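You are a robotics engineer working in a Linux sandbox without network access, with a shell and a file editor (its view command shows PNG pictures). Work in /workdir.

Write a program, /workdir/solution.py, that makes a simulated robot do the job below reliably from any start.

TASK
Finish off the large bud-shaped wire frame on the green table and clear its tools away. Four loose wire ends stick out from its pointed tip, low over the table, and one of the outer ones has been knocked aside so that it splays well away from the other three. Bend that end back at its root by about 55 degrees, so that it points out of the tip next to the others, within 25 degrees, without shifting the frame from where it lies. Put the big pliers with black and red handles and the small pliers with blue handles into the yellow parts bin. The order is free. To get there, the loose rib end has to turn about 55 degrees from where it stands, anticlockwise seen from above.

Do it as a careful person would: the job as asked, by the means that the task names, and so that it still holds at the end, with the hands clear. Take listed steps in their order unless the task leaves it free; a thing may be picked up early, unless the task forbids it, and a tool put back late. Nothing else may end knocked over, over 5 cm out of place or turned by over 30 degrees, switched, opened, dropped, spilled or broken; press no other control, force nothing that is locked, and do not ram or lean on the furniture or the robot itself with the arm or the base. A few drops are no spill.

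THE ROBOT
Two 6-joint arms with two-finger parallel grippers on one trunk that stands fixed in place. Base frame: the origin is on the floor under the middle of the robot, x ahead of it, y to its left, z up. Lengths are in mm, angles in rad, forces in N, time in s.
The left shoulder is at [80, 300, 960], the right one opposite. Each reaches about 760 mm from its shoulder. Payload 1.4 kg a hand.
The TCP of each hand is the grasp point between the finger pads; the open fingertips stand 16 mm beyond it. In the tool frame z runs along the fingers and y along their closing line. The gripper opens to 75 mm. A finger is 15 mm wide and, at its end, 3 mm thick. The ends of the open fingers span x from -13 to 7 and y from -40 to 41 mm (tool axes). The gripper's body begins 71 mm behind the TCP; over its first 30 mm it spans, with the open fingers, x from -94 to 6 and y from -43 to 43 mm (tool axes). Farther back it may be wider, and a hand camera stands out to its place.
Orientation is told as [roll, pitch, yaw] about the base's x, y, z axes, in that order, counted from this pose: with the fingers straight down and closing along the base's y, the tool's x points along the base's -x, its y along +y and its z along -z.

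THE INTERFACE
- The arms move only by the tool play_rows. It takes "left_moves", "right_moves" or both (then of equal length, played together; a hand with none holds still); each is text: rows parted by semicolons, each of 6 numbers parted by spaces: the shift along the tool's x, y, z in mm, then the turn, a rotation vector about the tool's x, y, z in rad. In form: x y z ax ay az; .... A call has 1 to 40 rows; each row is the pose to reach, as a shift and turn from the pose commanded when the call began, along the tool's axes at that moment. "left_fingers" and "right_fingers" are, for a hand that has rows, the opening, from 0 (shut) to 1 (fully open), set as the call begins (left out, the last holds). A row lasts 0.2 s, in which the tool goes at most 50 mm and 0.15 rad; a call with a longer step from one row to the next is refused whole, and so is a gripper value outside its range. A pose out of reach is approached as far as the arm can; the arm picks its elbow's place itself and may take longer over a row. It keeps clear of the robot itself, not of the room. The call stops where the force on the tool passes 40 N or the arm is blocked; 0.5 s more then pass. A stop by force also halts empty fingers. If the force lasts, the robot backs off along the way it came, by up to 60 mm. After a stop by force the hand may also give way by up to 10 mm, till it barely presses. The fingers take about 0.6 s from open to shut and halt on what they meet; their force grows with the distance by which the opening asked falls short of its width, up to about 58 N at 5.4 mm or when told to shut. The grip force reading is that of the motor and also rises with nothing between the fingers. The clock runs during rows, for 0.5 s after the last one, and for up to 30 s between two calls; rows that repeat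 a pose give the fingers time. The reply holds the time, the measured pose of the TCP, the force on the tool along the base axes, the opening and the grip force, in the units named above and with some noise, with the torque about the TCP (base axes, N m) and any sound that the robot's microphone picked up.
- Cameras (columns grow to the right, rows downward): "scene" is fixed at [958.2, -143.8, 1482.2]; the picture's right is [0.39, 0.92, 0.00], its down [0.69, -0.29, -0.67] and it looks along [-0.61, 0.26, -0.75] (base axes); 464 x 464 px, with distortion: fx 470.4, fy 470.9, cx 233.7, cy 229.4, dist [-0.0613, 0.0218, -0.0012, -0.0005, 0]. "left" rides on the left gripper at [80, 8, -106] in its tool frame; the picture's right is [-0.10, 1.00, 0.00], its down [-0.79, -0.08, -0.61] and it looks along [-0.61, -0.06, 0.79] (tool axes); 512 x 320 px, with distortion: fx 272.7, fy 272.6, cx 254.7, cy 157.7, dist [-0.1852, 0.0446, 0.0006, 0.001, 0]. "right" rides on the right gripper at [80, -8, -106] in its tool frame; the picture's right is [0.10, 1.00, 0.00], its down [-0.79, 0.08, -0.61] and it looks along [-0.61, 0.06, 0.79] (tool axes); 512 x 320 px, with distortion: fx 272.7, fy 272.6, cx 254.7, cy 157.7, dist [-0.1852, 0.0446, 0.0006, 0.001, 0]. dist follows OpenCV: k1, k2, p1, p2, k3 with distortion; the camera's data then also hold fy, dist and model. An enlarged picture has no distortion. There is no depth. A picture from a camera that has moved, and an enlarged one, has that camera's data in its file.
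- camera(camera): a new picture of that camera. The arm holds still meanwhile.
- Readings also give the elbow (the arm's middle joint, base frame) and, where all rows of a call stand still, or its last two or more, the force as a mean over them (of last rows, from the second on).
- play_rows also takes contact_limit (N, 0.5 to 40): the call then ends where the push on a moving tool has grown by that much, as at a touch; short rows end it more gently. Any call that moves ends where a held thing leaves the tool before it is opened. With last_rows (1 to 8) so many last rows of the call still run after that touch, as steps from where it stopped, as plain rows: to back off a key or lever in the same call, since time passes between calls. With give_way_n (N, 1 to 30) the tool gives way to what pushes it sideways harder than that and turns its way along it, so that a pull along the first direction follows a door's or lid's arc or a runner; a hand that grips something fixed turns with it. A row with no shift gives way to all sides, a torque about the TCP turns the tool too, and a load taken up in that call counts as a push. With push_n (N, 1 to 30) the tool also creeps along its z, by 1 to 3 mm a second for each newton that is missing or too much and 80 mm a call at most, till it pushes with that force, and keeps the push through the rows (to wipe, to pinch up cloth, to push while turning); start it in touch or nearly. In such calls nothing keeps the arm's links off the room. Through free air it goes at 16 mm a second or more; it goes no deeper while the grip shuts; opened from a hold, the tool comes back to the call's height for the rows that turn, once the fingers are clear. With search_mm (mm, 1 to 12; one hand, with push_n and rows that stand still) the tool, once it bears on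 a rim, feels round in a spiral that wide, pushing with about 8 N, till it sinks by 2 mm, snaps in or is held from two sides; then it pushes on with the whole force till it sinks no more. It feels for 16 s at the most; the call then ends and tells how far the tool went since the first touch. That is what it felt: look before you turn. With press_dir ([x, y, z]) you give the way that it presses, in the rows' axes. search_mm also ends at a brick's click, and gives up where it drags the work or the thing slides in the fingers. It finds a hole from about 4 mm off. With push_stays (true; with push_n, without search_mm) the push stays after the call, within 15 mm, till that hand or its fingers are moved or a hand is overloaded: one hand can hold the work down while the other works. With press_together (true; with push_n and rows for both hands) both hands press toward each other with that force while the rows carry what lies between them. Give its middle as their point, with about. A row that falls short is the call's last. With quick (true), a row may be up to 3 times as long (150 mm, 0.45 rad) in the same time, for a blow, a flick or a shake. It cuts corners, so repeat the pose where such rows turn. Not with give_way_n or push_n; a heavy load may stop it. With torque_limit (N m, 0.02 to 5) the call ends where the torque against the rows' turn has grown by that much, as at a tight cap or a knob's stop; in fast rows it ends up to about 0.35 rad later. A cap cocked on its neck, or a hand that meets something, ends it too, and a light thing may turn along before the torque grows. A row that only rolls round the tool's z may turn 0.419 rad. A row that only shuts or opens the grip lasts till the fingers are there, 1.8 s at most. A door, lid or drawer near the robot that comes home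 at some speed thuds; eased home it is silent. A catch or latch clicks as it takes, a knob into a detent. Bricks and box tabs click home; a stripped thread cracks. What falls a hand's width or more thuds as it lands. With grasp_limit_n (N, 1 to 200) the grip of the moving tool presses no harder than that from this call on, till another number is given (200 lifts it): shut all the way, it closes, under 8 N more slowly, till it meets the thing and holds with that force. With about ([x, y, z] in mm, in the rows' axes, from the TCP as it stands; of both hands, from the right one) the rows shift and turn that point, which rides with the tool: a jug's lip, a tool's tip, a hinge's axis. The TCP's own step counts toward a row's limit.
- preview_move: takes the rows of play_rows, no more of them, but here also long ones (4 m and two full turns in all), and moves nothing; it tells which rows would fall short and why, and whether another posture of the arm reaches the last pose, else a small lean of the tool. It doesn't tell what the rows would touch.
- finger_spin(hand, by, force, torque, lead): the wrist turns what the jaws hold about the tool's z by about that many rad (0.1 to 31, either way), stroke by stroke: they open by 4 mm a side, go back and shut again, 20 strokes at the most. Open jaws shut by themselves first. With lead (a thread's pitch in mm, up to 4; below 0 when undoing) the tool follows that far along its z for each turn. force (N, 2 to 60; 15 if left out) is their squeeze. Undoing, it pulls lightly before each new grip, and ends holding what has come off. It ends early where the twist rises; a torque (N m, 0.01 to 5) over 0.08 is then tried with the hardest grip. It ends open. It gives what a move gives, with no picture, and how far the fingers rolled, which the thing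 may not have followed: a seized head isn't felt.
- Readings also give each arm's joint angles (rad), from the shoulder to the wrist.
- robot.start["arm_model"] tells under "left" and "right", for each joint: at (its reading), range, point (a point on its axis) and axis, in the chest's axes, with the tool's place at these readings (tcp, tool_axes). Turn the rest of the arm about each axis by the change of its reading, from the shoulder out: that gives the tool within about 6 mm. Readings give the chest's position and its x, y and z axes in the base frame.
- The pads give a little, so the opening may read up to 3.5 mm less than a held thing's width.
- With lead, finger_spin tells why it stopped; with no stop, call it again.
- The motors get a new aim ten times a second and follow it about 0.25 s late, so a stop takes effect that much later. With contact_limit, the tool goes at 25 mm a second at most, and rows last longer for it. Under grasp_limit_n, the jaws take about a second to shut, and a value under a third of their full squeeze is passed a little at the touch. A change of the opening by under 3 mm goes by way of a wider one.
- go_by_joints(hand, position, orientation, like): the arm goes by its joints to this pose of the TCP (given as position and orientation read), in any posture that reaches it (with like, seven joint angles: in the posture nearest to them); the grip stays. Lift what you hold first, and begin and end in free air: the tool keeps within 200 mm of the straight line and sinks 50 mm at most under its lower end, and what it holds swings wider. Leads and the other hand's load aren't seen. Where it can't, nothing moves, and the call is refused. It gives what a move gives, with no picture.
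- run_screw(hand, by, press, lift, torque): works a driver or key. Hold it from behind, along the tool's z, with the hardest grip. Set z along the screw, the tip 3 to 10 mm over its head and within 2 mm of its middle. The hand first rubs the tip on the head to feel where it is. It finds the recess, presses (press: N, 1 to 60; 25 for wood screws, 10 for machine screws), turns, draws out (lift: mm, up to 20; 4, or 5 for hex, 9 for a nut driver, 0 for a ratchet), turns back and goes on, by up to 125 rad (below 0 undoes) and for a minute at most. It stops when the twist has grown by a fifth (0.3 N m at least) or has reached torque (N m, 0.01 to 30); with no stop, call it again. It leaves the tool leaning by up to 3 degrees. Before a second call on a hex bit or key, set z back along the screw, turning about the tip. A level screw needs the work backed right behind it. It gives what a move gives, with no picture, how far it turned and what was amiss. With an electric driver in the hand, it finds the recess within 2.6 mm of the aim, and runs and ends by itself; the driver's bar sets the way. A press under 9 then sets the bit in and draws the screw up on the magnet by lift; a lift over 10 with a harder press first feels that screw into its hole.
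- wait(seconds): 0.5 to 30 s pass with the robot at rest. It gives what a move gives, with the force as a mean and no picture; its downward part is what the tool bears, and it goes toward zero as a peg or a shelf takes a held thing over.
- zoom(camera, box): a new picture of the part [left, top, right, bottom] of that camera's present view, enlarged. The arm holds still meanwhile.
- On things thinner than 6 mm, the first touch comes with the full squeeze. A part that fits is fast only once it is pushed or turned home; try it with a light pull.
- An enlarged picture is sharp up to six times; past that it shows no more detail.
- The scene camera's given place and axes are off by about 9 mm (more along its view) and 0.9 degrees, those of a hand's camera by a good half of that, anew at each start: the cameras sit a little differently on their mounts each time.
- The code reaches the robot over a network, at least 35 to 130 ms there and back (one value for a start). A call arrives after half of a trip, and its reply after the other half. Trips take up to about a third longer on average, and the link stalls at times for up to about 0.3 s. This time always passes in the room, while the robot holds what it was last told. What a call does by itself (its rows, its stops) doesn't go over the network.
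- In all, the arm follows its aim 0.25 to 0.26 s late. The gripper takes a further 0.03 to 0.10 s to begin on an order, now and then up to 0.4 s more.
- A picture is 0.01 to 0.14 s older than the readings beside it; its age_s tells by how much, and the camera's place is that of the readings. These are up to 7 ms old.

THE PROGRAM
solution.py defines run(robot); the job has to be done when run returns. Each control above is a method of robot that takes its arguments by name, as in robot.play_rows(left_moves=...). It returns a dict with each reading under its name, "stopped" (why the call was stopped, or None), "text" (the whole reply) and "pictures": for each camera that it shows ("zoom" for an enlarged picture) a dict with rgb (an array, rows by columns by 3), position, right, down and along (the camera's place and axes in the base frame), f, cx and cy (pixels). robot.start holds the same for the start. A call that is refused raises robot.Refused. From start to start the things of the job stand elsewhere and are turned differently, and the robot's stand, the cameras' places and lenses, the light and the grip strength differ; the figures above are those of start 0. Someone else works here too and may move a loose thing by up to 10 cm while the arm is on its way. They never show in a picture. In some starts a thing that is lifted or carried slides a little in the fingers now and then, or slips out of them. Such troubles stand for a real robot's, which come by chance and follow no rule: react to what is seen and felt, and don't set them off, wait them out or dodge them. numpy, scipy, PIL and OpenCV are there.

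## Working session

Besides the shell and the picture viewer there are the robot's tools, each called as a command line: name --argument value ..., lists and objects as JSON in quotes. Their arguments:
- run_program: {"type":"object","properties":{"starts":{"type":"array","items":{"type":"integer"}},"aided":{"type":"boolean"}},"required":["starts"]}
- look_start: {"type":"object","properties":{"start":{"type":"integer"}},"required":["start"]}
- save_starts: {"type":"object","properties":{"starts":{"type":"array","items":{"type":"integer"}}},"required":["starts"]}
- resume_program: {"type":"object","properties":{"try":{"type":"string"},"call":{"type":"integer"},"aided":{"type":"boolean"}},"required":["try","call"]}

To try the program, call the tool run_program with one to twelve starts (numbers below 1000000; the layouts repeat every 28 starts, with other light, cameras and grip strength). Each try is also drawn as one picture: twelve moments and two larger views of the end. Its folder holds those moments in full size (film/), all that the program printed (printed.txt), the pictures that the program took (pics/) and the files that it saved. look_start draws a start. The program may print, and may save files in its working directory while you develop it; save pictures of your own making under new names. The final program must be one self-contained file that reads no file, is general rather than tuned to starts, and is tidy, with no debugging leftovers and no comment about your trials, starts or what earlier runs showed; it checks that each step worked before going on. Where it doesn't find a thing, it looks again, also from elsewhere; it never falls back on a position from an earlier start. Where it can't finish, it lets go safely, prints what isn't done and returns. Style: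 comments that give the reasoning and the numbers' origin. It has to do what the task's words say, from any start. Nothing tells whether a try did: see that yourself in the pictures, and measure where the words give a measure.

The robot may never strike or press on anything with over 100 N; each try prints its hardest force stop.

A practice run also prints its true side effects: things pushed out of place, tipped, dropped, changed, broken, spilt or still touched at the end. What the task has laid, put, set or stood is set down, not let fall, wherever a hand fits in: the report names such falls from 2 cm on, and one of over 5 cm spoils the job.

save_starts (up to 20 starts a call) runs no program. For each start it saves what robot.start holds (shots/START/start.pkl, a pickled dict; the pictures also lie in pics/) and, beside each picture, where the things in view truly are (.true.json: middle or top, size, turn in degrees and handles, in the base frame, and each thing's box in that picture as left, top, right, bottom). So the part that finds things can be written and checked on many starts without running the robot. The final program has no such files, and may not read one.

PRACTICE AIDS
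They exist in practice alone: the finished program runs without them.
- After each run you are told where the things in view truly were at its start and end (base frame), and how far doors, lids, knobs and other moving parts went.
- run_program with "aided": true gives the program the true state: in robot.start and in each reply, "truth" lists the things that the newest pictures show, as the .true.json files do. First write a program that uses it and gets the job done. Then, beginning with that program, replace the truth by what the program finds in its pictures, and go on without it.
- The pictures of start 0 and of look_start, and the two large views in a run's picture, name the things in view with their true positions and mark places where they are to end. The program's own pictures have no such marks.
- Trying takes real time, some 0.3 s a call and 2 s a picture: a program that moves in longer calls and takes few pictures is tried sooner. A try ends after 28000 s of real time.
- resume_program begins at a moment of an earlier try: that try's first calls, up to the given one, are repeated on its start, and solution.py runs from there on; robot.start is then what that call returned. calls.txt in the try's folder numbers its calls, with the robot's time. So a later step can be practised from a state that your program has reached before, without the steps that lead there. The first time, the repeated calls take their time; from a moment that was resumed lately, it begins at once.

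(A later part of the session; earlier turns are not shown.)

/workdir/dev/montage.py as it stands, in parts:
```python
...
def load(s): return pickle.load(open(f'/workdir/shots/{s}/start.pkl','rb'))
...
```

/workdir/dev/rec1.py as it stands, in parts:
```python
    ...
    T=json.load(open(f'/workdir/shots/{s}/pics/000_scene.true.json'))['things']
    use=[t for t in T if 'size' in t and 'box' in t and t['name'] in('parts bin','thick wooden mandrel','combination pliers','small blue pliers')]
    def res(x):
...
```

View /workdir/viz/a.png

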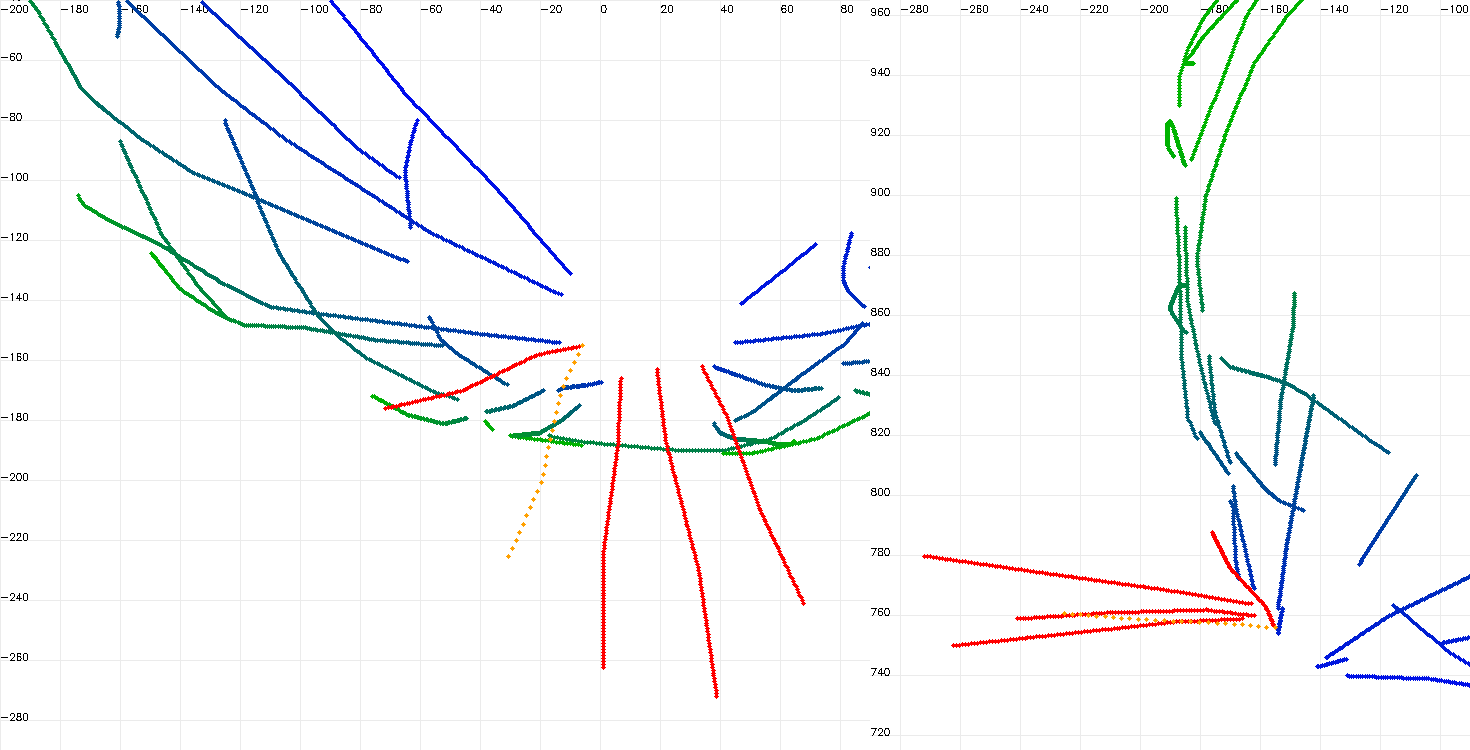

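```bash
cd /workdir; python3 -c "
import pickle,numpy as np
np.set_printoptions(suppress=True,precision=3,linewidth=150)
for s in (0,16):
  S=pickle.load(open(f'shots/{s}/start.pkl','rb'))
  print(S['chest position'],S['chest axes'])
  for h in ('right','left')[:2 if s==0 else 1]:
    m=S['arm_model'][h]
    for i in range(7): print(m['at'][i],m['range'][i],m['point'][i],m['axis'][i])
    print(m['tcp'],m['tool_axes'],S[h+'_position'])
print([k for k in S]); print({k:(v if k!='rgb' else v.shape) for k,v in S['pictures']['right'].items()})
import glob
print(set(str(pickle.load(open(f,'rb'))['chest position']) for f in glob.glob('shots/*/start.pkl')))
"; ls runs/006_start0/pics | head -30
```

```text
[0.1, 0.0, 960.1] [[1.0, 0.0, 0.0], [0.0, 1.0, 0.0], [0.0, 0.0, 1.0]]
-0.00436 [-2.58309, 3.01942] [60.0, -300.0, -40.9] [0.0, 0.0, 1.0]
0.4674 [-1.53589, 2.05949] [80.0, -300.1, 0.0] [0.0043, 1.0, 0.0]
0.0 [0.0, 0.0] [80.0, -300.1, 0.0] [0.0, 0.0, 0.0]
1.62787 [0.03491, 3.05433] [198.9, -300.6, 235.7] [0.0043, 1.0, 0.0]
1.04406 [-1.53589, 1.53589] [441.1, -301.6, 164.9] [0.0043, 1.0, 0.0]
1.56347 [0.03491, 3.10669] [480.7, -301.8, 91.0] [-1.0, 0.0043, -0.0023]
-0.00541 [-2.05949, 2.05949] [441.3, -301.4, 55.6] [0.0023, 0.0073, -1.0]
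[397.6, -300.5, -75.5] [[-1.0, -0.0012, -0.0024], [-0.0012, 1.0, 0.0073], [0.0023, 0.0073, -1.0]] [397.6, -300.3, 884.5]
-0.00279 [-2.58309, 3.01942] [60.0, 300.0, -40.9] [0.0, 0.0, -1.0]
0.46496 [-1.53589, 2.05949] [80.0, 300.0, 0.0] [-0.0027, 1.0, 0.0]
0.0 [0.0, 0.0] [80.0, 300.0, 0.0] [0.0, 0.0, 0.0]
1.62647 [0.03491, 3.05433] [198.4, 300.4, 236.0] [-0.0027, 1.0, 0.0]
1.04632 [-1.53589, 1.53589] [440.7, 301.0, 166.2] [-0.0027, 1.0, 0.0]
1.57725 [0.03491, 3.10669] [480.5, 301.1, 92.3] [1.0, 0.0027, 0.0039]
-0.00593 [-2.05949, 2.05949] [441.2, 301.3, 56.9] [-0.0039, -0.0064, 1.0]
[397.7, 302.2, -74.3] [[-1.0, 0.0031, -0.0039], [0.0031, 1.0, 0.0064], [0.0039, 0.0064, -1.0]] [397.8, 302.4, 885.9]
[0.1, -0.1, 960.0] [[1.0, -0.0004, 0.0], [0.0004, 1.0, 0.0], [0.0, 0.0, 1.0]]
0.63652 [-2.58309, 3.01942] [60.0, -300.0, -40.9] [0.0, 0.0, 1.0]
0.02094 [-1.53589, 2.05949] [76.1, -288.1, 0.0] [-0.5944, 0.8041, 0.0]
0.0 [0.0, 0.0] [76.1, -288.1, 0.0] [0.0, 0.0, 0.0]
1.58773 [0.03491, 3.05433] [80.5, -284.8, 263.9] [-0.5944, 0.8041, 0.0]
1.52996 [-1.53589, 1.53589] [279.2, -137.9, 314.6] [-0.5944, 0.8041, 0.0]
1.56259 [0.03491, 3.10669] [311.2, -114.3, 240.8] [-0.8041, -0.5944, -0.0031]
0.63443 [-2.05949, 2.05949] [279.3, -137.5, 205.3] [-0.0024, 0.0084, -1.0]
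[235.0, -136.5, 74.5] [[-1.0, -0.0022, 0.0023], [-0.0022, 1.0, 0.0084], [-0.0024, 0.0084, -1.0]] [234.9, -136.5, 1034.6]
['stopped', 'text', 'time_s', 'left_position', 'left_orientation', 'left_ft_force', 'left_ft_torque', 'left_grip_width', 'left_grasp_force', 'left_joint angles', 'left_elbow', 'right_position', 'right_orientation', 'right_ft_force', 'right_ft_torque', 'right_grip_width', 'right_grasp_force', 'right_joint angles', 'right_elbow', 'chest position', 'chest axes', 'pictures', 'arm_model']
{'position': array([ 155.6, -146.2, 1140.4]), 'right': array([-0.099,  0.995,  0.01 ]), 'down': array([0.788, 0.072, 0.611]), 'along': array([ 0.608,  0.068, -0.791]), 'f': 272.7, 'cx': 254.7, 'cy': 157.7, 'fy': 272.6, 'dist': array([-0.185,  0.045,  0.001,  0.001,  0.   ]), 'model': 'radial', 'age_s': 0.116, 'rgb': (320, 512, 3)}
{'[-0.0, -0.1, 959.7]', '[0.1, -0.1, 959.8]', '[-0.0, -0.0, 960.0]', '[-0.0, 0.2, 960.1]', '[0.2, 0.2, 960.0]', '[-0.1, -0.0, 959.8]', '[0.0, -0.0, 960.0]', '[-0.2, 0.0, 960.1]', '[-0.1, 0.0, 960.1]', '[-0.1, 0.2, 960.1]', '[0.1, 0.0, 960.1]', '[-0.2, -0.1, 959.9]', '[0.0, 0.2, 960.0]', '[-0.1, -0.1, 960.1]', '[-0.1, -0.1, 959.9]', '[-0.1, 0.1, 960.1]', '[-0.1, 0.0, 959.9]', '[-0.2, -0.2, 960.0]', '[-0.1, 0.1, 959.9]', '[0.1, 0.0, 960.0]', '[-0.0, 0.0, 960.1]', '[0.1, -0.1, 960.0]', '[0.0, 0.0, 959.8]', '[0.1, 0.2, 960.1]', '[0.0, 0.1, 960.0]', '[-0.0, 0.0, 960.0]', '[-0.0, -0.1, 959.9]', '[-0.1, -0.2, 959.9]'}
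000_left.json
000_left.png
000_right.json
000_right.png
000_scene.json
000_scene.png
001_zoom.json
001_zoom.png
002_zoom.json
002_zoom.png
003_zoom.json
003_zoom.png
004_zoom.json
004_zoom.png
005_zoom.json
005_zoom.png
006_zoom.json
006_zoom.png
007_zoom.json
007_zoom.png
008_zoom.json
008_zoom.png
009_zoom.json
009_zoom.png
012_right.json
012_right.png
013_zoom.json
013_zoom.png
016_right.json
016_right.png
```

```bash
cd /workdir; python3 -c "
import pickle,cv2,numpy as np
L=pickle.load(open('runs/006_start0/log.pkl','rb'))
P=[r['pictures']['right']['rgb'] for r in L if 'right' in r.get('pictures',{})]
print(len(P))
cv2.imwrite('viz/a.png',cv2.resize(np.vstack([np.hstack(P[1:3]),np.hstack(P[3:5])])[...,::-1],None,fx=1.3,fy=1.3))
"
```

```text
5
```

View /workdir/viz/a.png

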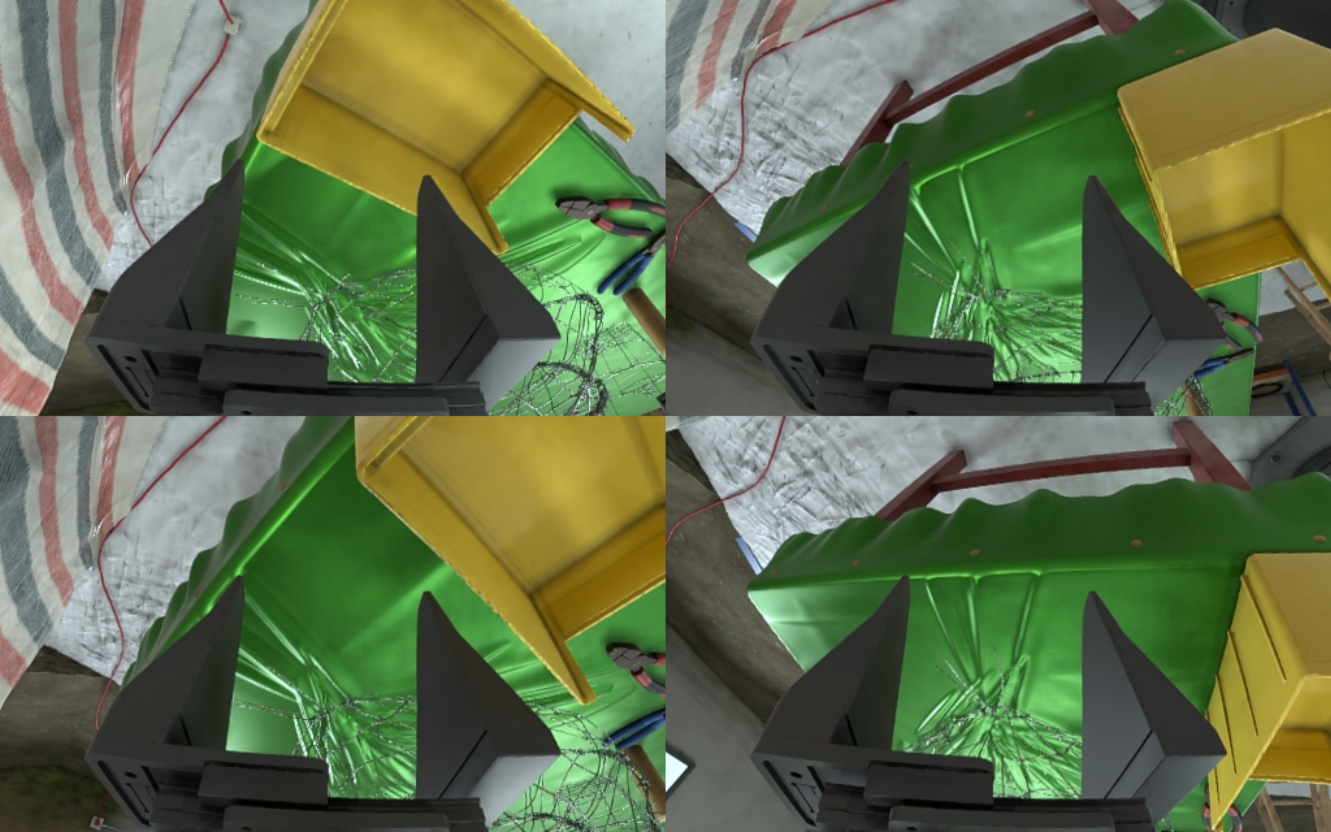

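```bash
cd /workdir; cat > dev/tips1.py <<'E'
import sys; sys.path.insert(0,'/workdir/dev')
from lib0 import *
import glob
np.set_printoptions(suppress=True,precision=1,linewidth=150)
def sat(rgb):
    im=cv2.GaussianBlur(rgb.astype(np.float32),(0,0),0.6)
    return (im[...,1]-im[...,2])/(im[...,1]+10)
ims=[]
for f in sorted(glob.glob('/workdir/runs/00[67]*/log.pkl')):
    L=pickle.load(open(f,'rb'))
    for h in('right','left'):
        P=[r['pictures'][h] for r in L if h in r.get('pictures',{})]
        if len(P)<4: continue
        S=np.max([sat(p['rgb']) for p in P],0)
        M=(S<0.3).astype(np.uint8); M[:90]=0
        M=cv2.morphologyEx(M,cv2.MORPH_OPEN,np.ones((2,2)))
        _,lab=cv2.connectedComponents(M); o=[]
        for seed,xr in(((140,220),(150,230)),((360,230),(290,370))):
            m=(lab==lab[seed[1],seed[0]])[:,xr[0]:xr[1]]; ys,xs=np.nonzero(m); t=ys.min(); o+=[xs[ys<=t+1].mean()+xr[0],t]
        print(f[14:25],h,np.array(o),'mid',np.array([(o[0]+o[2])/2-P[0]['cx'],(o[1]+o[3])/2-P[0]['cy'],o[2]-o[0],P[0]['f']]))
        ims.append(np.clip(S[90:200,140:370]*300,0,255).astype(np.uint8))
cv2.imwrite('/workdir/viz/a.png',cv2.resize(np.vstack([np.hstack(ims[i:i+4]) for i in range(0,12,4)]),None,fx=1.5,fy=1.5))
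E
python3 dev/tips1.py
```

```text
006_start0/ right [184.8 125.  329.  138. ] mid [  2.2 -26.2 144.2 272.7]
006_start1/ right [188.2 131.  331.  144. ] mid [  4.9 -20.2 142.8 272.7]
006_start11 right [182.7 117.  329.  130. ] mid [  1.2 -34.2 146.3 272.7]
006_start14 right [180. 122. 329. 138.] mid [ -0.2 -27.7 149.  272.7]
006_start16 right [185.  141.  332.8 154. ] mid [  4.2 -10.2 147.8 272.7]
006_start19 right [178.7 122.  334.5 136. ] mid [  1.9 -28.7 155.8 272.7]
006_start25 right [176.5  91.  333.  137. ] mid [  0.1 -43.7 156.5 272.7]
006_start27 right [158.   91.  326.5 150. ] mid [-12.4 -37.2 168.5 272.7]
006_start3/ right [171.   91.  331.3 144. ] mid [ -3.6 -40.2 160.3 272.7]
006_start4/ right [183.3 127.  338.5 142. ] mid [  6.2 -23.2 155.2 272.7]
007_start11 right [182.9 117.  328.  129. ] mid [  0.7 -34.7 145.1 272.7]
007_start11 left [193.  139.  337.5 126. ] mid [ 10.6 -25.2 144.5 272.7]
007_start4/ right [183.5 127.  338.  142. ] mid [  6.1 -23.2 154.5 272.7]
007_start4/ left [174.5 142.  327.8 129. ] mid [ -3.6 -22.2 153.3 272.7]
```

View /workdir/viz/a.png

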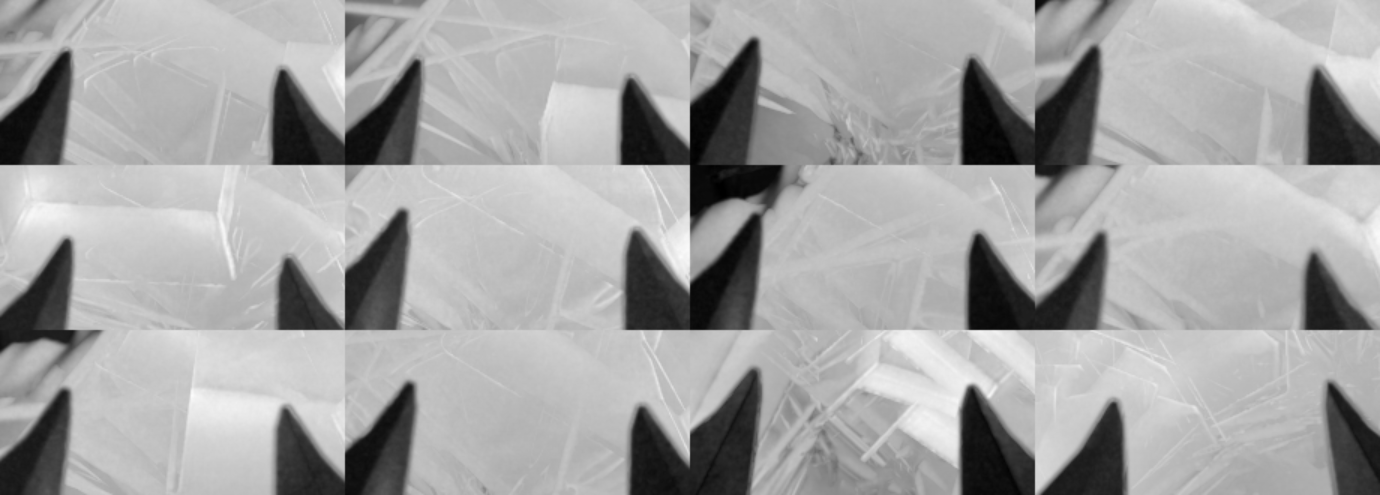

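```bash
mkdir -p /workdir/dev/src; cd /workdir/dev; cat > src/a_base.py <<'E'
import cv2
import numpy as np
from scipy import ndimage
from scipy.optimize import least_squares, minimize
from scipy.spatial import ConvexHull
from scipy.spatial.transform import Rotation

TABLE = 720.0  # height of the table's top; lengths are in mm, in the base frame
X, Y, Z = np.eye(3)


class Trouble(Exception):
    """A step that could not be done."""


# ---------------------------------------------------------------- geometry

def rot(vector):
    return Rotation.from_rotvec(vector).as_matrix()


def rotvec(matrix):
    return Rotation.from_matrix(matrix).as_rotvec()


def turn(axis, angle):
    return rot(np.multiply.outer(angle, axis))


def unit(v):
    return v / np.linalg.norm(v, axis=-1, keepdims=True)


def dot(a, b):
    return (a * b).sum(-1)


def pose(place, axes=np.eye(3)):
    """4 x 4 poses from places and axes; either may be an array of many."""
    place, axes = np.asarray(place, float), np.asarray(axes, float)
    T = np.zeros(np.broadcast_shapes(place.shape[:-1], axes.shape[:-2]) + (4, 4))
    T[..., :3, :3], T[..., :3, 3], T[..., 3, 3] = axes, place, 1
    return T


def lying(x, y, yaw, z=TABLE):
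    return pose(np.stack(np.broadcast_arrays(x, y, z), -1), turn(Z, yaw))


def heading(T):
    return np.arctan2(T[..., 1, 0], T[..., 0, 0])


def carry(T, points):
    """Points given in the axes of T, in the base frame."""
    return points @ np.swapaxes(T[..., :3, :3], -1, -2) + T[..., None, :3, 3]


def nudged(T, twist):
    """T turned about its own origin by twist[:3] and shifted by twist[3:] (base axes)."""
    return pose(T[..., :3, 3] + twist[..., 3:], rot(twist[..., :3]) @ T[..., :3, :3])


def twist_between(A, B):
    """The twist that nudges A onto B."""
    spin = rotvec(B[..., :3, :3] @ np.swapaxes(A[..., :3, :3], -1, -2))
    return np.concatenate([spin, B[..., :3, 3] - A[..., :3, 3]], -1)


def along_line(corners, step):
    """Evenly spaced points on a polyline."""
    corners = np.asarray(corners, float)
    length = np.r_[0, np.cumsum(np.linalg.norm(np.diff(corners, axis=0), axis=1))]
    at = np.linspace(0, length[-1], int(np.ceil(length[-1] / step)) + 1)
    return np.stack([np.interp(at, length, column) for column in corners.T], 1)


def grid(*axes):
    return np.stack(np.meshgrid(*axes, indexing="ij"), -1).reshape(-1, len(axes))


# ---------------------------------------------------------------- pictures

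class View:
    """A picture as a pinhole camera; pose has the axes right, down and along."""

    def __init__(self, picture):
        self.rgb, self.f = picture["rgb"], picture["f"]
        self.centre = np.array([picture["cx"], picture["cy"]])
        axes = np.array([picture[k] for k in ("right", "down", "along")], float).T
        self.pose = pose(picture["position"], rot(rotvec(axes)))
        self.valid = np.ones(self.rgb.shape[:2], bool)
        if "dist" in picture:
            self.straighten(picture)

    def straighten(self, picture):
        """Take the lens' distortion out. Half as many pixels again keep thin wires sharp,
        and a canvas a fifth wider keeps the edges, which move outwards."""
        def matrix(fx, fy):
            return np.array([[fx, 0, self.centre[0]], [0, fy, self.centre[1]], [0, 0, 1]])
        lens = matrix(self.f, picture["fy"])
        size = (np.array(self.rgb.shape[1::-1]) * 1.8).astype(int)
        self.f, self.centre = 1.5 * self.f, size / 2
        maps = cv2.initUndistortRectifyMap(lens, np.asarray(picture["dist"], float), None,
                                           matrix(self.f, self.f), size, cv2.CV_32FC1)
        self.valid = cv2.remap(self.valid.astype(np.uint8), *maps, cv2.INTER_NEAREST) > 0
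        self.rgb = cv2.remap(self.rgb, *maps, cv2.INTER_CUBIC, borderMode=cv2.BORDER_REPLICATE)

    def project(self, points, camera=None):
        """Pixels and depths of points, for the view's own pose or a trial one."""
        camera = self.pose if camera is None else camera
        local = (points - camera[:3, 3]) @ camera[:3, :3]
        depth = local[..., 2]
        return local[..., :2] * (self.f / np.maximum(depth, 1))[..., None] + self.centre, depth

    def rays(self, pixels):
        """Directions through pixels, in the camera's axes, with a depth of 1."""
        flat = (np.asarray(pixels, float) - self.centre) / self.f
        return np.concatenate([flat, np.ones(flat.shape[:-1] + (1,))], -1)

    def on_plane(self, pixels, z):
        rays = self.rays(pixels) @ self.pose[:3, :3].T
        return self.pose[:3, 3] + rays * (z - self.pose[2, 3]) / np.minimum(rays[..., 2:], -1e-3)


def sample(image, pixels):
    """Values of an image at pixels, 0 outside it."""
    return ndimage.map_coordinates(image, np.moveaxis(pixels, -1, 0)[::-1], np.float32, order=1)


def disc(size):
    return cv2.getStructuringElement(cv2.MORPH_ELLIPSE, (size, size))


def blur(image, sigma):
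    return cv2.GaussianBlur(image.astype(np.float32), (0, 0), sigma)
E
python3 - <<'E'
import pickle,numpy as np,textwrap
L=pickle.load(open('/workdir/dev/lines.pkl','rb'))
s='; '.join(' '.join('%d,%d,%d'%(p[0],p[1],p[2]-720) for p in l) for l in L)
open('/workdir/dev/src/b_model.py','w').write('RIBS = """\n'+textwrap.fill(s,99)+'\n"""\n')
print(len(s))
E
cat > src/c_frame.py <<'E'


def wire_points(lines, step=2.5):
    """Points along wires, and the wires' directions there."""
    points = [along_line(line, step) for line in lines]
    return np.vstack(points), np.vstack([unit(np.gradient(p, axis=0)) for p in points])


NEAT_ENDS = [[(7, -166, 39), (6, -188, 38), (1, -225, 34), (1, -263, 30)],
             [(19, -163, 44), (22, -187, 48), (33, -230, 54), (39, -272, 60)],
             [(34, -162, 40), (42, -178, 42), (54, -211, 41), (68, -241, 39)]]
ROOT = np.array([-6.0, -155.0, 36.0])
SPLAYED_END = np.array([ROOT, (-21, -158, 43), (-46, -170, 56), (-72, -176, 68)])
HINGE = unit(np.array([0.45, -0.11, 0.89]))
RIB_LINES = [[[float(n) for n in corner.split(",")] for corner in line.split()]
             for line in RIBS.split(";")]
WIRE, WIRE_WAY = wire_points(RIB_LINES + NEAT_ENDS)


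class Wires:
    """The thin grey lines that a view shows against the green cloth."""

    def __init__(self, view, distance):
        self.view = view
        width = max(2.0, 2.0 * view.f / distance)  # the wire is about 2 mm thick
        image = blur(view.rgb, max(0.6, width / 4))
        around = disc(int(2 * width + 2) | 1)
        red, blue = ((image[..., k] + 4) / (image[..., 1] + 4) for k in (0, 2))
        # A wire is greyer than the cloth beside it. So is a highlight on a crease, but that
        # only adds white light, whereas a wire also takes green light away.
        grey = (red + blue) / 2
        cloth = cv2.morphologyEx(grey, cv2.MORPH_OPEN, around)
        greyer = (grey - cloth) / np.maximum(1 - cloth, 0.15)
        light = (image / 255) ** 2.2
        green = np.maximum(light[..., 1] - (light[..., 0] + light[..., 2]) / 2, 0)
        filled = cv2.morphologyEx(green, cv2.MORPH_CLOSE, around)
        hiding = (filled - green) / (filled + 0.002) * np.clip((0.97 - light[..., 1]) / 0.2, 0, 1)
        self.on_cloth = view.valid & (blur(image[..., 1] - image[..., 0], 3) > 12)
        for share in (red, blue):
            self.on_cloth &= cv2.morphologyEx(share, cv2.MORPH_OPEN, around) < 0.88
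        self.strength = np.clip(np.minimum(greyer, hiding), 0, 1) * self.on_cloth
        self.trace(max(1.2, width / 3))

    def trace(self, sigma):
        """For every pixel, the nearest point on a wire's middle line and the normal there."""
        level = np.sqrt(self.strength).astype(np.float32)
        smooth, xx, yy, xy = (ndimage.gaussian_filter(level, sigma, order=order)
                              for order in ((0, 0), (0, 2), (2, 0), (1, 1)))
        sharpness = (np.hypot((xx - yy) / 2, xy) - (xx + yy) / 2) * sigma ** 2
        angle = np.arctan2(-2 * xy, yy - xx) / 2
        normal = np.dstack([np.cos(angle), np.sin(angle)])
        pixel = np.dstack(np.indices(level.shape, np.float32)[::-1])
        ahead, behind = (cv2.remap(smooth, pixel + s * normal, None, cv2.INTER_LINEAR)
                         for s in (1, -1))
        crest = (sharpness > 0.04) & (smooth >= ahead) & (smooth >= behind)
        offset = np.clip((ahead - behind) / (2 * (2 * smooth - ahead - behind) + 1e-6), -0.5, 0.5)
        self.gap, nearest = ndimage.distance_transform_edt(~crest, return_indices=True)
        self.crest = (pixel + offset[..., None] * normal)[tuple(nearest)]
        self.normal = normal[tuple(nearest)]

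    def contrast(self, sigma):
        """Positive on wires, and zero on average, so that a thicket scores nothing."""
        level = np.clip(2.5 * self.strength, 0, 1)
        return blur(level, sigma) - blur(level, 3 * sigma + 2)

    def match(self, points, ways, camera, slack):
        """Pair model points with seen wires. A seen wire and the camera span a plane; returns
        which points lie over the cloth, how well each fits (0 to 1, for a slack in mm), the
        planes' normals and the points' distances from them."""
        pixels, depth = self.view.project(points, camera)
        rounded = np.round(pixels).astype(int)
        inside = np.clip(rounded, 0, np.array(self.gap.shape[::-1]) - 1)
        at = inside[:, 1], inside[:, 0]
        seen = (inside == rounded).all(1) & self.on_cloth[at] & (depth > 30)
        across = self.normal[at]
        level = dot(across, self.view.rays(self.crest[at])[:, :2])
        normal = unit(np.c_[across, -level]) @ camera[:3, :3].T
        miss = dot(points - camera[:3, 3], normal)
        apart = np.maximum(np.abs(miss), (self.gap[at] - 0.7) * depth / self.view.f)
        fit = seen * np.exp(-(apart / slack) ** 2 / 2 - (dot(normal, ways) / 0.15) ** 2 / 2)
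        return seen, fit, normal, miss

    def align(self, points, ways, camera):
        """Move the camera till the model lies on the seen wires (iterated closest points).
        Returns the share that fits, the camera, and the information on the camera's twist."""
        # Ten points along a wire count as one measurement, as their errors go together.
        damping = np.diag([0.05 ** -2] * 3 + [12.0 ** -2] * 3)
        for slack in [4] * 4 + [2.5] * 5 + [1.5] * 4 + [1] * 4:
            seen, fit, normal, miss = self.match(points, ways, camera, slack)
            lever = np.c_[np.cross(points - camera[:3, 3], normal), normal]
            information = lever.T @ (lever * fit[:, None]) / 10
            camera = nudged(camera, np.linalg.solve(information + damping,
                                                    lever.T @ (fit * miss) / 10))
        return fit.sum() / (seen.sum() + 100), camera, information

    def slide(self, points, camera, reach, contrast):
        """The camera, panned by up to reach (rad) to where the points meet most wire."""
        span = int(reach * self.view.f)
        padded = np.pad(contrast, 2 * span)
        pixels = np.round(self.view.project(points, camera)[0]).astype(int) + span
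        total = np.zeros((2 * span + 1, 2 * span + 1), np.float32)
        for u, v in pixels[((pixels >= 0) & (pixels + 2 * span < padded.shape[::-1])).all(1)]:
            total += padded[v:v + 2 * span + 1, u:u + 2 * span + 1]
        shift = np.array(np.unravel_index(total.argmax(), total.shape)[::-1]) - span
        middle = np.median(pixels, 0) - span
        pan = np.cross(*unit(self.view.rays([middle + shift, middle])))
        return nudged(camera, np.r_[camera[:3, :3] @ pan, 0, 0, 0])
E
cat > t_scene.py <<'E'
import pickle,json,time,sys
exec(''.join(open('/workdir/dev/src/'+f).read() for f in('a_base.py','b_model.py','c_frame.py')))
np.set_printoptions(suppress=True,precision=2,linewidth=150)
for s in range(32):
    S=pickle.load(open(f'/workdir/shots/{s}/start.pkl','rb')); t0=time.time()
    v=View(S['pictures']['scene']); w=Wires(v,800)
    T={t['name']:t for f in('scene','left','right') for t in json.load(open(f'/workdir/shots/{s}/pics/000_{f}.true.json'))['things']}
    M=w.contrast(2.5)
    G=grid(np.arange(450,860,6),np.arange(-150,350,6),[TABLE]); P=WIRE[::6]
    sc=sample(M,v.project(G[:,None]+P)[0]).mean(1)
    out=[]
    for k in range(6):
        i=sc.argmax(); F=pose(G[i]); a=sc[i]; sc[np.linalg.norm(G-G[i],axis=1)<15]=-1
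        q,cam,I=w.align(carry(F,WIRE),WIRE_WAY,v.pose); out.append((q,a,k,*G[i,:2]))
    out.sort(reverse=True)
    print(s,T.get('large wire frame',{}).get('centre'),np.array(out[0]),np.array([o[0] for o in out[1:]]),'%.1f'%(time.time()-t0))
E
python3 t_scene.py
```

```text
5718
0 [681.0, 84.0, 870.0] [  0.25   0.03   0.   678.    96.  ] [0.11 0.11 0.1  0.1  0.09] 0.7
1 [736.0, 84.0, 870.0] [  0.21   0.03   0.   738.    84.  ] [0.11 0.08 0.07 0.07 0.06] 0.4
2 None [  0.22   0.01   0.   708.   144.  ] [0.13 0.11 0.1  0.09 0.06] 0.4
3 [688.0, 34.0, 870.0] [  0.13   0.02   0.   714.     6.  ] [0.08 0.08 0.07 0.07 0.06] 0.4
4 [656.0, 136.0, 870.0] [  0.21   0.02   0.   642.   126.  ] [0.11 0.09 0.08 0.07 0.04] 0.4
5 [680.0, 34.0, 870.0] [  0.17   0.02   0.   672.    24.  ] [0.08 0.08 0.07 0.07 0.05] 0.6
6 [744.0, 84.0, 870.0] [  0.2    0.03   0.   750.    90.  ] [0.08 0.08 0.07 0.07 0.06] 0.4
7 None [  0.19   0.02   0.   732.   126.  ] [0.11 0.09 0.08 0.07 0.06] 0.4
8 [606.0, 111.0, 870.0] [  0.2    0.03   0.   606.   102.  ] [0.12 0.1  0.09 0.08 0.08] 0.4
9 [656.0, 246.0, 870.0] [  0.15   0.01   0.   654.   252.  ] [0.11 0.1  0.09 0.09 0.08] 0.4
10 None [  0.28   0.03   0.   678.    36.  ] [0.14 0.13 0.12 0.12 0.06] 0.5
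11 [706.0, 184.0, 870.0] [  0.22   0.02   0.   708.   192.  ] [0.1  0.09 0.09 0.09 0.08] 0.4
12 None [  0.18   0.03   0.   684.    84.  ] [0.11 0.1  0.09 0.07 0.06] 0.4
13 [578.0, 84.0, 870.0] [  0.22   0.03   0.   576.    78.  ] [0.11 0.1  0.08 0.08 0.08] 0.4
14 [687.0, 84.0, 870.0] [  0.18   0.05   0.   684.    96.  ] [0.13 0.11 0.1  0.09 0.09] 0.4
15 None [  0.25   0.03   0.   732.    96.  ] [0.11 0.1  0.09 0.08 0.07] 0.5
16 [606.0, 49.0, 870.0] [  0.15   0.02   0.   612.    36.  ] [0.08 0.07 0.07 0.07 0.06] 0.4
17 [706.0, 60.0, 870.0] [  0.22   0.02   0.   720.    78.  ] [0.13 0.09 0.09 0.07 0.07] 0.4
18 [685.0, 34.0, 870.0] [  0.23   0.02   0.   684.    42.  ] [0.13 0.13 0.1  0.09 0.08] 0.4
19 [656.0, 110.0, 870.0] [  0.26   0.04   0.   666.   102.  ] [0.14 0.12 0.12 0.12 0.08] 0.4
20 [656.0, 64.0, 870.0] [  0.22   0.04   0.   648.    54.  ] [0.11 0.09 0.08 0.07 0.05] 0.6
21 [606.0, 131.0, 870.0] [  0.27   0.05   0.   618.   126.  ] [0.11 0.1  0.09 0.08 0.08] 0.4
22 None [  0.17   0.05   0.   648.   150.  ] [0.09 0.07 0.07 0.06 0.06] 0.4
23 None [  0.17   0.02   0.   666.   144.  ] [0.08 0.08 0.08 0.06 0.06] 0.4
24 [742.0, 34.0, 870.0] [  0.15   0.02   0.   744.    30.  ] [0.08 0.07 0.06 0.06 0.06] 0.4
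25 [606.0, 60.0, 870.0] [  0.18   0.01   1.   570.    78.  ] [0.11 0.11 0.09 0.08 0.07] 0.5
26 [724.0, 84.0, 870.0] [  0.16   0.03   0.   708.    72.  ] [0.09 0.08 0.07 0.07 0.05] 0.4
27 [638.0, 134.0, 870.0] [  0.26   0.02   1.   648.   150.  ] [0.11 0.1  0.1  0.1  0.1 ] 0.4
28 [681.0, 84.0, 870.0] [  0.22   0.03   0.   690.    84.  ] [0.15 0.11 0.08 0.08 0.07] 0.4
29 [736.0, 84.0, 870.0] [  0.21   0.02   0.   762.    84.  ] [0.09 0.08 0.08 0.07 0.07] 0.4
30 None [  0.19   0.01   1.   702.   120.  ] [0.09 0.08 0.08 0.07 0.06] 0.6
31 [688.0, 34.0, 870.0] [  0.22   0.03   0.   696.    36.  ] [0.1  0.1  0.09 0.08 0.07] 0.4
```

```bash
cd /workdir/dev; cat > src/d_arm.py <<'E'


# ---------------------------------------------------------------- the arms' build

# Read off robot.start["arm_model"]: a turning base, three joints in the arm's upright plane,
# a joint that leans the hand out of that plane, and a roll.
UPPER_ARM, FOREARM, WRIST_LINK, SHOULDER_OUT, ELBOW_CRANK = 264.0, 252.3, 73.9, 20.0, 0.240
HUB = np.array([-43.7, 0.0, -166.5])  # where the last two axes meet, in the tool's axes
LOWEST = np.array([-2.58, -1.53, 0.45, -1.53, -1.53, -2.05])  # the elbow stays short of straight
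HIGHEST = np.array([3.01, 2.05, 3.05, 1.53, 1.53, 2.05])
OPEN = 75.0


def joints_for(base, T):
    """Joint angles that give the poses T; out of reach, the elbow is straight."""
    R = T[..., :3, :3]
    hub = T[..., :3, 3] + R @ HUB - base
    swing = np.arctan2(hub[..., 1], hub[..., 0])
    local = turn(Z, -swing) @ R
    pitch = np.arctan2(local[..., 0, 2], local[..., 2, 2]) % (2 * np.pi)
    local = turn(Y, -pitch) @ local
    lean = np.arcsin(np.clip(local[..., 1, 2], -1, 1))
    roll = np.arctan2(-local[..., 0, 1], local[..., 0, 0])
    out = np.hypot(hub[..., 0], hub[..., 1]) - SHOULDER_OUT - WRIST_LINK * np.sin(pitch)
    up = hub[..., 2] - WRIST_LINK * np.cos(pitch)
    fold = np.arccos(np.clip((out ** 2 + up ** 2 - UPPER_ARM ** 2 - FOREARM ** 2)
                             / (2 * UPPER_ARM * FOREARM), -1, 1))
    shoulder = np.arctan2(out, up) - np.arctan2(FOREARM * np.sin(fold),
                                                UPPER_ARM + FOREARM * np.cos(fold))
    elbow = fold + ELBOW_CRANK
    return np.stack([swing, shoulder, elbow, pitch - shoulder - elbow, lean, roll], -1)


def chain(base, q):
    """For joint angles: the tool's pose, a point on each joint's axis, and the axes."""
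    swing, shoulder, elbow, wrist, lean, roll = np.moveaxis(q, -1, 0)
    plane = turn(Z, swing)
    out, side = plane[..., 0], plane[..., 1]
    points = [base + 0 * out, base + SHOULDER_OUT * out]
    for length, slope in ((UPPER_ARM, shoulder), (FOREARM, shoulder + elbow - ELBOW_CRANK),
                          (WRIST_LINK, shoulder + elbow + wrist)):
        link = plane @ turn(Y, slope)
        points.append(points[-1] + length * link[..., 2])
    R = link @ turn(X, -lean) @ turn(Z, roll)
    axes = [plane[..., 2], side, side, side, link[..., 0], R[..., 2]]
    return pose(points[-1] - R @ HUB, R), np.stack(points + points[-1:], -2), np.stack(axes, -2)


def joint_room(q):
    """How far the tightest joint is from its limit."""
    return np.minimum(q - LOWEST, HIGHEST - q).min(-1)


def finger_points(opening, side):
    """One finger's outline in the tool's axes: a flat pad that tapers from the root (x -92 to 6,
    24 mm thick, at z -45) to the tip, as measured in pictures of the hand."""
    edges = [[(6, 2, 16), (6, 2, -45)], [(-12, 2, 16), (-50, 2, -25), (-92, 2, -45)],
             [(-3, 3, 16), (-8, 12, -15), (-12, 24, -45)], [(6, 24, -50), (-92, 24, -50)],
             [(-25, 14, -25), (-60, 18, -42)]]
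    points = np.vstack([along_line(edge, 11) for edge in edges])
    return (points + [0, opening / 2, 0]) * [1, side, 1]


def hand_balls(opening):
    """The hand as balls (x, y, z, radius): fingers, gripper body, motors and camera."""
    fingers = np.vstack([finger_points(opening, side) for side in (1, -1)])
    body = grid(np.linspace(-84, -4, 6), np.linspace(-33, 33, 5), [-68, -82])
    parts = [(fingers, 1), (body, 11), ([(-44, 0, -105), (-44, 0, -130)], 33),
             (along_line([(-10, 0, -120), (70, 0, -120)], 15), 10),
             (grid([88], [-16, 0, 16], [-116]), 17)]
    return np.vstack([np.c_[points, np.full(len(points), radius)] for points, radius in parts])


def arm_balls(base, q):
    """The wrist's motors and the two long links as balls, in the base frame."""
    _, points, axes = chain(base, q)
    shoulder, elbow, wrist, hub = (points[..., k, :] for k in (1, 2, 3, 4))
    balls = [(hub - s * axes[..., 4, :], 36) for s in (0, 25)]
    balls += [(wrist + s * axes[..., 3, :], 38) for s in (-15, 15)] + [((hub + wrist) / 2, 42)]
    balls += [(wrist + s * (elbow - wrist), 45) for s in (0.2, 0.4, 0.6, 0.8, 1)]
    balls += [((shoulder + elbow) / 2, 50)]
    return np.stack([centre for centre, _ in balls], -2), np.array([r for _, r in balls])


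class Misreading:
    """How a hand's true pose differs from the read one, learnt from views of the frame.

    Most of it acts as fixed offsets of the six joints (about 0.035 rad, for the 2 to 6 degrees
    that the hand is off by), of the arm's base (12 mm, as the scene camera placed the frame) and
    of the camera on its mount. The rest changes smoothly with posture. Both are one Gaussian
    process, whose value is the twist from the read pose to the true one."""

    SPREAD = np.array([0.035] * 6 + [12, 12, 5] + [0.008] * 3 + [1.5] * 3)
    REST = np.array([0.007] * 3 + [2.5] * 3)

    def __init__(self, base):
        self.base = base
        self.poses, self.twists, self.noises = np.zeros((0, 4, 4)), np.zeros(0), []

    def levers(self, T):
        _, points, axes = chain(self.base, joints_for(self.base, T))
        J = np.zeros((len(T), 15, 6))
        J[:, :6] = np.concatenate([axes, np.cross(axes, T[:, None, :3, 3] - points)], -1)
        J[:, 6:9, 3:] = np.eye(3)
        J[:, 9:12, :3] = J[:, 12:, 3:] = np.swapaxes(T[:, :3, :3], 1, 2)
        return (np.swapaxes(J, 1, 2) * self.SPREAD).reshape(-1, 15)

    def covariance(self, A, B):
        apart = (A[:, None, :3] - B[None, :, :3]) / [1, 1, 1, 150]
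        alike = np.exp(-(apart ** 2).sum((2, 3)) / 2)
        return self.levers(A) @ self.levers(B).T + np.kron(alike, np.diag(self.REST ** 2))

    def learn(self, read, true, noise):
        self.poses = np.r_[self.poses, read[None]]
        self.twists = np.r_[self.twists, twist_between(read, true)]
        self.noises.append(noise)
        self.inverse = np.linalg.inv(self.covariance(self.poses, self.poses)
                                     + block_diag(*self.noises))

    def twist(self, T):
        if not self.noises:
            return np.zeros(T.shape[:-2] + (6,))
        weights = self.inverse @ self.twists
        twists = self.covariance(T.reshape(-1, 4, 4), self.poses) @ weights
        return twists.reshape(T.shape[:-2] + (6,))

    def doubt(self, T):
        """The standard deviations of the twist at one pose."""
        left = self.covariance(T[None], T[None])
        if self.noises:
            shared = self.covariance(T[None], self.poses)
            left = left - shared @ self.inverse @ shared.T
        return np.sqrt(np.diag(left))

    def true(self, read):
        return nudged(read, self.twist(read))

    def read(self, true):
        return nudged(true, -self.twist(nudged(true, -self.twist(true))))
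E
sed -i 's/^from scipy.optimize/from scipy.linalg import block_diag\nfrom scipy.optimize/' src/a_base.py
cat > load.py <<'E'
import pickle,json,time,sys,glob
exec(''.join(open(f).read() for f in sorted(glob.glob('/workdir/dev/src/*.py'))))
np.set_printoptions(suppress=True,precision=2,linewidth=160)
def rd(r,h): return pose(r[h+'_position'],Rotation.from_euler('xyz',r[h+'_orientation']).as_matrix()@np.diag([-1.,1,-1]))
def truth(s):
    T={}
    for f in('scene','left','right'):
        for t in json.load(open(f'/workdir/shots/{s}/pics/000_{f}.true.json'))['things']: T[t['name']]=t
    return T
E
cat > t_kin.py <<'E'
exec(open('/workdir/dev/load.py').read())
L=pickle.load(open('/workdir/runs/007_start4/log.pkl','rb')); last={}
k=0
for r in L:
    last={**last,**r}
    for h,sg in(('left',1),('right',-1)):
        if h in r.get('pictures',{}):
            k+=1
            if k%5: continue
            b=np.array([60,300*sg,960.]); T=rd(last,h); q=joints_for(b,T); qm=np.array(last[h+'_joint angles'])[[0,1,3,4,5,6]]
            M=np.linalg.inv(T)@View(r['pictures'][h]).pose
            print(h,q,qm,np.abs(chain(b,q)[0]-T).max().round(5),M[:3,3],np.degrees(rotvec(M[:3,:3])))
print(len(hand_balls(75)),len(ConvexHull(wire_points(RIB_LINES)[0]).equations),len(ConvexHull(np.vstack(RIB_LINES)).equations))
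E
python3 t_kin.py
```

```text
left [-0.3   0.01  1.67  1.2  -0.29  0.34] [ 0.3   0.01  1.67  1.2   1.28 -0.34] 0.0 [  79.85    9.04 -106.14] [-28.45 -31.34  91.72]
left [-0.88  0.04  1.49  1.36  0.22 -0.27] [0.89 0.04 1.49 1.35 1.79 0.27] 0.0 [  80.25    8.42 -106.12] [-28.48 -31.36  91.7 ]
left [ 0.26 -0.03  1.85  1.   -0.47  0.06] [-0.26 -0.02  1.85  1.    1.1  -0.06] 0.0 [  78.83    8.91 -106.31] [-28.49 -31.41  91.77]
right [ 0.41  0.02  1.58  0.97  0.17 -0.3 ] [ 0.41  0.02  1.58  0.97  1.4  -0.3 ] 0.0 [  79.89   -6.95 -105.89] [-30.52 -27.67  81.06]
right [ 0.44 -0.13  2.02  0.62  0.17 -1.45] [ 0.44 -0.13  2.02  0.62  1.4  -1.45] 0.0 [  78.8    -7.19 -105.83] [-30.58 -27.74  81.08]
right [ 0.2  -0.02  1.83  0.66 -0.21 -0.4 ] [ 0.2  -0.02  1.83  0.66  1.78 -0.4 ] 0.0 [  80.07   -6.87 -105.98] [-30.62 -27.69  81.06]
right [ 0.15 -0.44  2.19  0.6   0.2  -1.02] [ 0.15 -0.44  2.19  0.6   1.37 -1.02] 0.0 [  79.26   -7.07 -106.12] [-30.59 -27.71  81.12]
right [ 0.43 -0.4   2.05  0.8   0.3  -0.45] [ 0.43 -0.4   2.05  0.8   1.27 -0.45] 0.0 [  79.93   -7.28 -105.78] [-30.64 -27.69  81.07]
152 742 508
```

```bash
cd /workdir/dev; cat > src/e_room.py <<'E'


# ---------------------------------------------------------------- what is in the way

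FRAME_FACES = ConvexHull(np.vstack(RIB_LINES)).equations.astype(np.float32)
BIN_HALF = np.array([75.0, 117.5])
BIN_HEIGHT, BIN_WALL, BIN_FLOOR = 125.0, 7.0, TABLE + 4


def box_distance(points, middle, half):
    beyond = np.abs(points - middle) - half
    return np.linalg.norm(np.maximum(beyond, 0), axis=-1) + np.minimum(beyond.max(-1), 0)


def inside_of(T, points):
    """Points of the base frame in the axes of T."""
    return (points - T[:3, 3]) @ T[:3, :3]


class Room:
    """The things on the table, as far as they have been found."""

    def __init__(self):
        self.frame = self.bin = None
        self.posts = []

    def frame_distance(self, points):
        """Distance from the frame's hull; far off, the box round it is exact enough."""
        local = inside_of(self.frame, points).astype(np.float32)
        distance = box_distance(local, (-10, 0, 150), (210, 193, 150))
        near = distance < 90
        distance[near] = (local[near] @ FRAME_FACES[:, :3].T + FRAME_FACES[:, 3]).max(-1)
        return distance

    def bin_distance(self, points):
        if self.bin is None:
            return np.full(points.shape[:-1], np.inf)
        local = inside_of(self.bin, points)
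        outside = box_distance(local, (0, 0, 0), np.r_[BIN_HALF, BIN_HEIGHT])
        to_wall = (BIN_HALF - BIN_WALL - np.abs(local[..., :2])).min(-1)
        to_rim = np.hypot(to_wall, np.maximum(local[..., 2] - BIN_HEIGHT, 0))
        return np.where(to_wall > 0, to_rim, outside)

    def distance(self, points):
        """Distance from all that stands on the table."""
        distance = np.minimum(self.frame_distance(points), self.bin_distance(points))
        ends = inside_of(self.frame, points)
        distance = np.minimum(distance, box_distance(ends, (35, -215, 42), (35, 58, 18)))
        for middle, half in self.posts:
            distance = np.minimum(distance, box_distance(points, middle, half))
        return distance
E
cat >> load.py <<'E'
def layout(s):
    T={}
    for k in(s%28,s%28+28):
        if k<32: T.update(truth(k))
    if 'large wire frame' in T: C=np.array(T['large wire frame']['centre'][:2])
    elif 'thick wooden mandrel' in T: C=np.array(T['thick wooden mandrel']['centre'][:2])-[-196,396]
    else: C=np.array(T['small started wire frame']['centre'][:2])-[-66,516]
    r=Room(); r.frame=lying(*C,0)
    if 'parts bin' in T: b=T['parts bin']; r.bin=lying(*b['centre'][:2],np.radians(b['yaw']))
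    r.posts=[(np.r_[C+[-196,396],780],np.array([20,20,60])),(np.r_[C+[-66,516],805],np.array([87,87,85]))]
    return r,T,C
E
cat > t_lay.py <<'E'
exec(open('/workdir/dev/load.py').read())
im=np.full((4*300,7*230,3),255,np.uint8); k=0.3
for s in range(28):
    r,T,C=layout(s); ox,oy=(s%7)*230,(s//7)*300
    f=lambda p:(int(ox+(p[0]-100)*k*0.85/0.85),int(oy+(700-p[1])*k))
    def rect(c,sz,yaw,col):
        P=np.array([[1,1],[1,-1],[-1,-1],[-1,1]])*np.array(sz[:2])/2@turn(Z,np.radians(yaw))[:2,:2].T+c[:2]
        cv2.polylines(im,[np.array([f(p) for p in P])],True,col,1)
    for l in RIB_LINES+NEAT_ENDS+[SPLAYED_END]: cv2.polylines(im,[np.array([f(p[:2]+C) for p in np.array(l) if p[0]+C[0]<860]or[(0,0)])],False,(170,170,170),1)
    o=[]
    for n,col in(('parts bin',(0,180,220)),('combination pliers',(0,0,255)),('small blue pliers',(255,0,0))):
        if n in T:
            t=T[n]; rect(np.array(t['centre']),t['size'],t['yaw'],col); o.append((*(np.array(t['centre'][:2])).astype(int).tolist(),int(t['yaw'])))
            if 'pliers' in n: cv2.circle(im,f(np.array(t['centre'][:2])+90*turn(Z,np.radians(t['yaw']))[:2,0]),3,col,-1)
            else: cv2.circle(im,f(t['handles'][0]),3,col,-1)
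        else: o.append(None)
    cv2.circle(im,f(C+[-196,396]),6,(30,90,160),-1); cv2.circle(im,f(C+[-66,516]),26,(100,100,100),1)
    cv2.line(im,f((C[0]-390,-280)),f((C[0]-390,680)),(0,160,0),1); cv2.putText(im,str(s),(ox+3,oy+20),0,.6,(0,0,0))
    print(s,C,o)
cv2.imwrite('/workdir/viz/a.png',im)
E
python3 t_lay.py
```

```text
0 [681.  84.] [(395, -140, -180), (385, 214, -71), (426, 388, -159)]
1 [736.  84.] [(418, -160, 1), (411, 172, -104), (505, 388, -165)]Traceback (most recent call last):
  File "/workdir/dev/t_lay.py", line 4, in <module>
    r,T,C=layout(s); ox,oy=(s%7)*230,(s//7)*300
          ~~~~~~^^^
  File "<string>", line 16, in layout
KeyError: 'small started wire frame'
```

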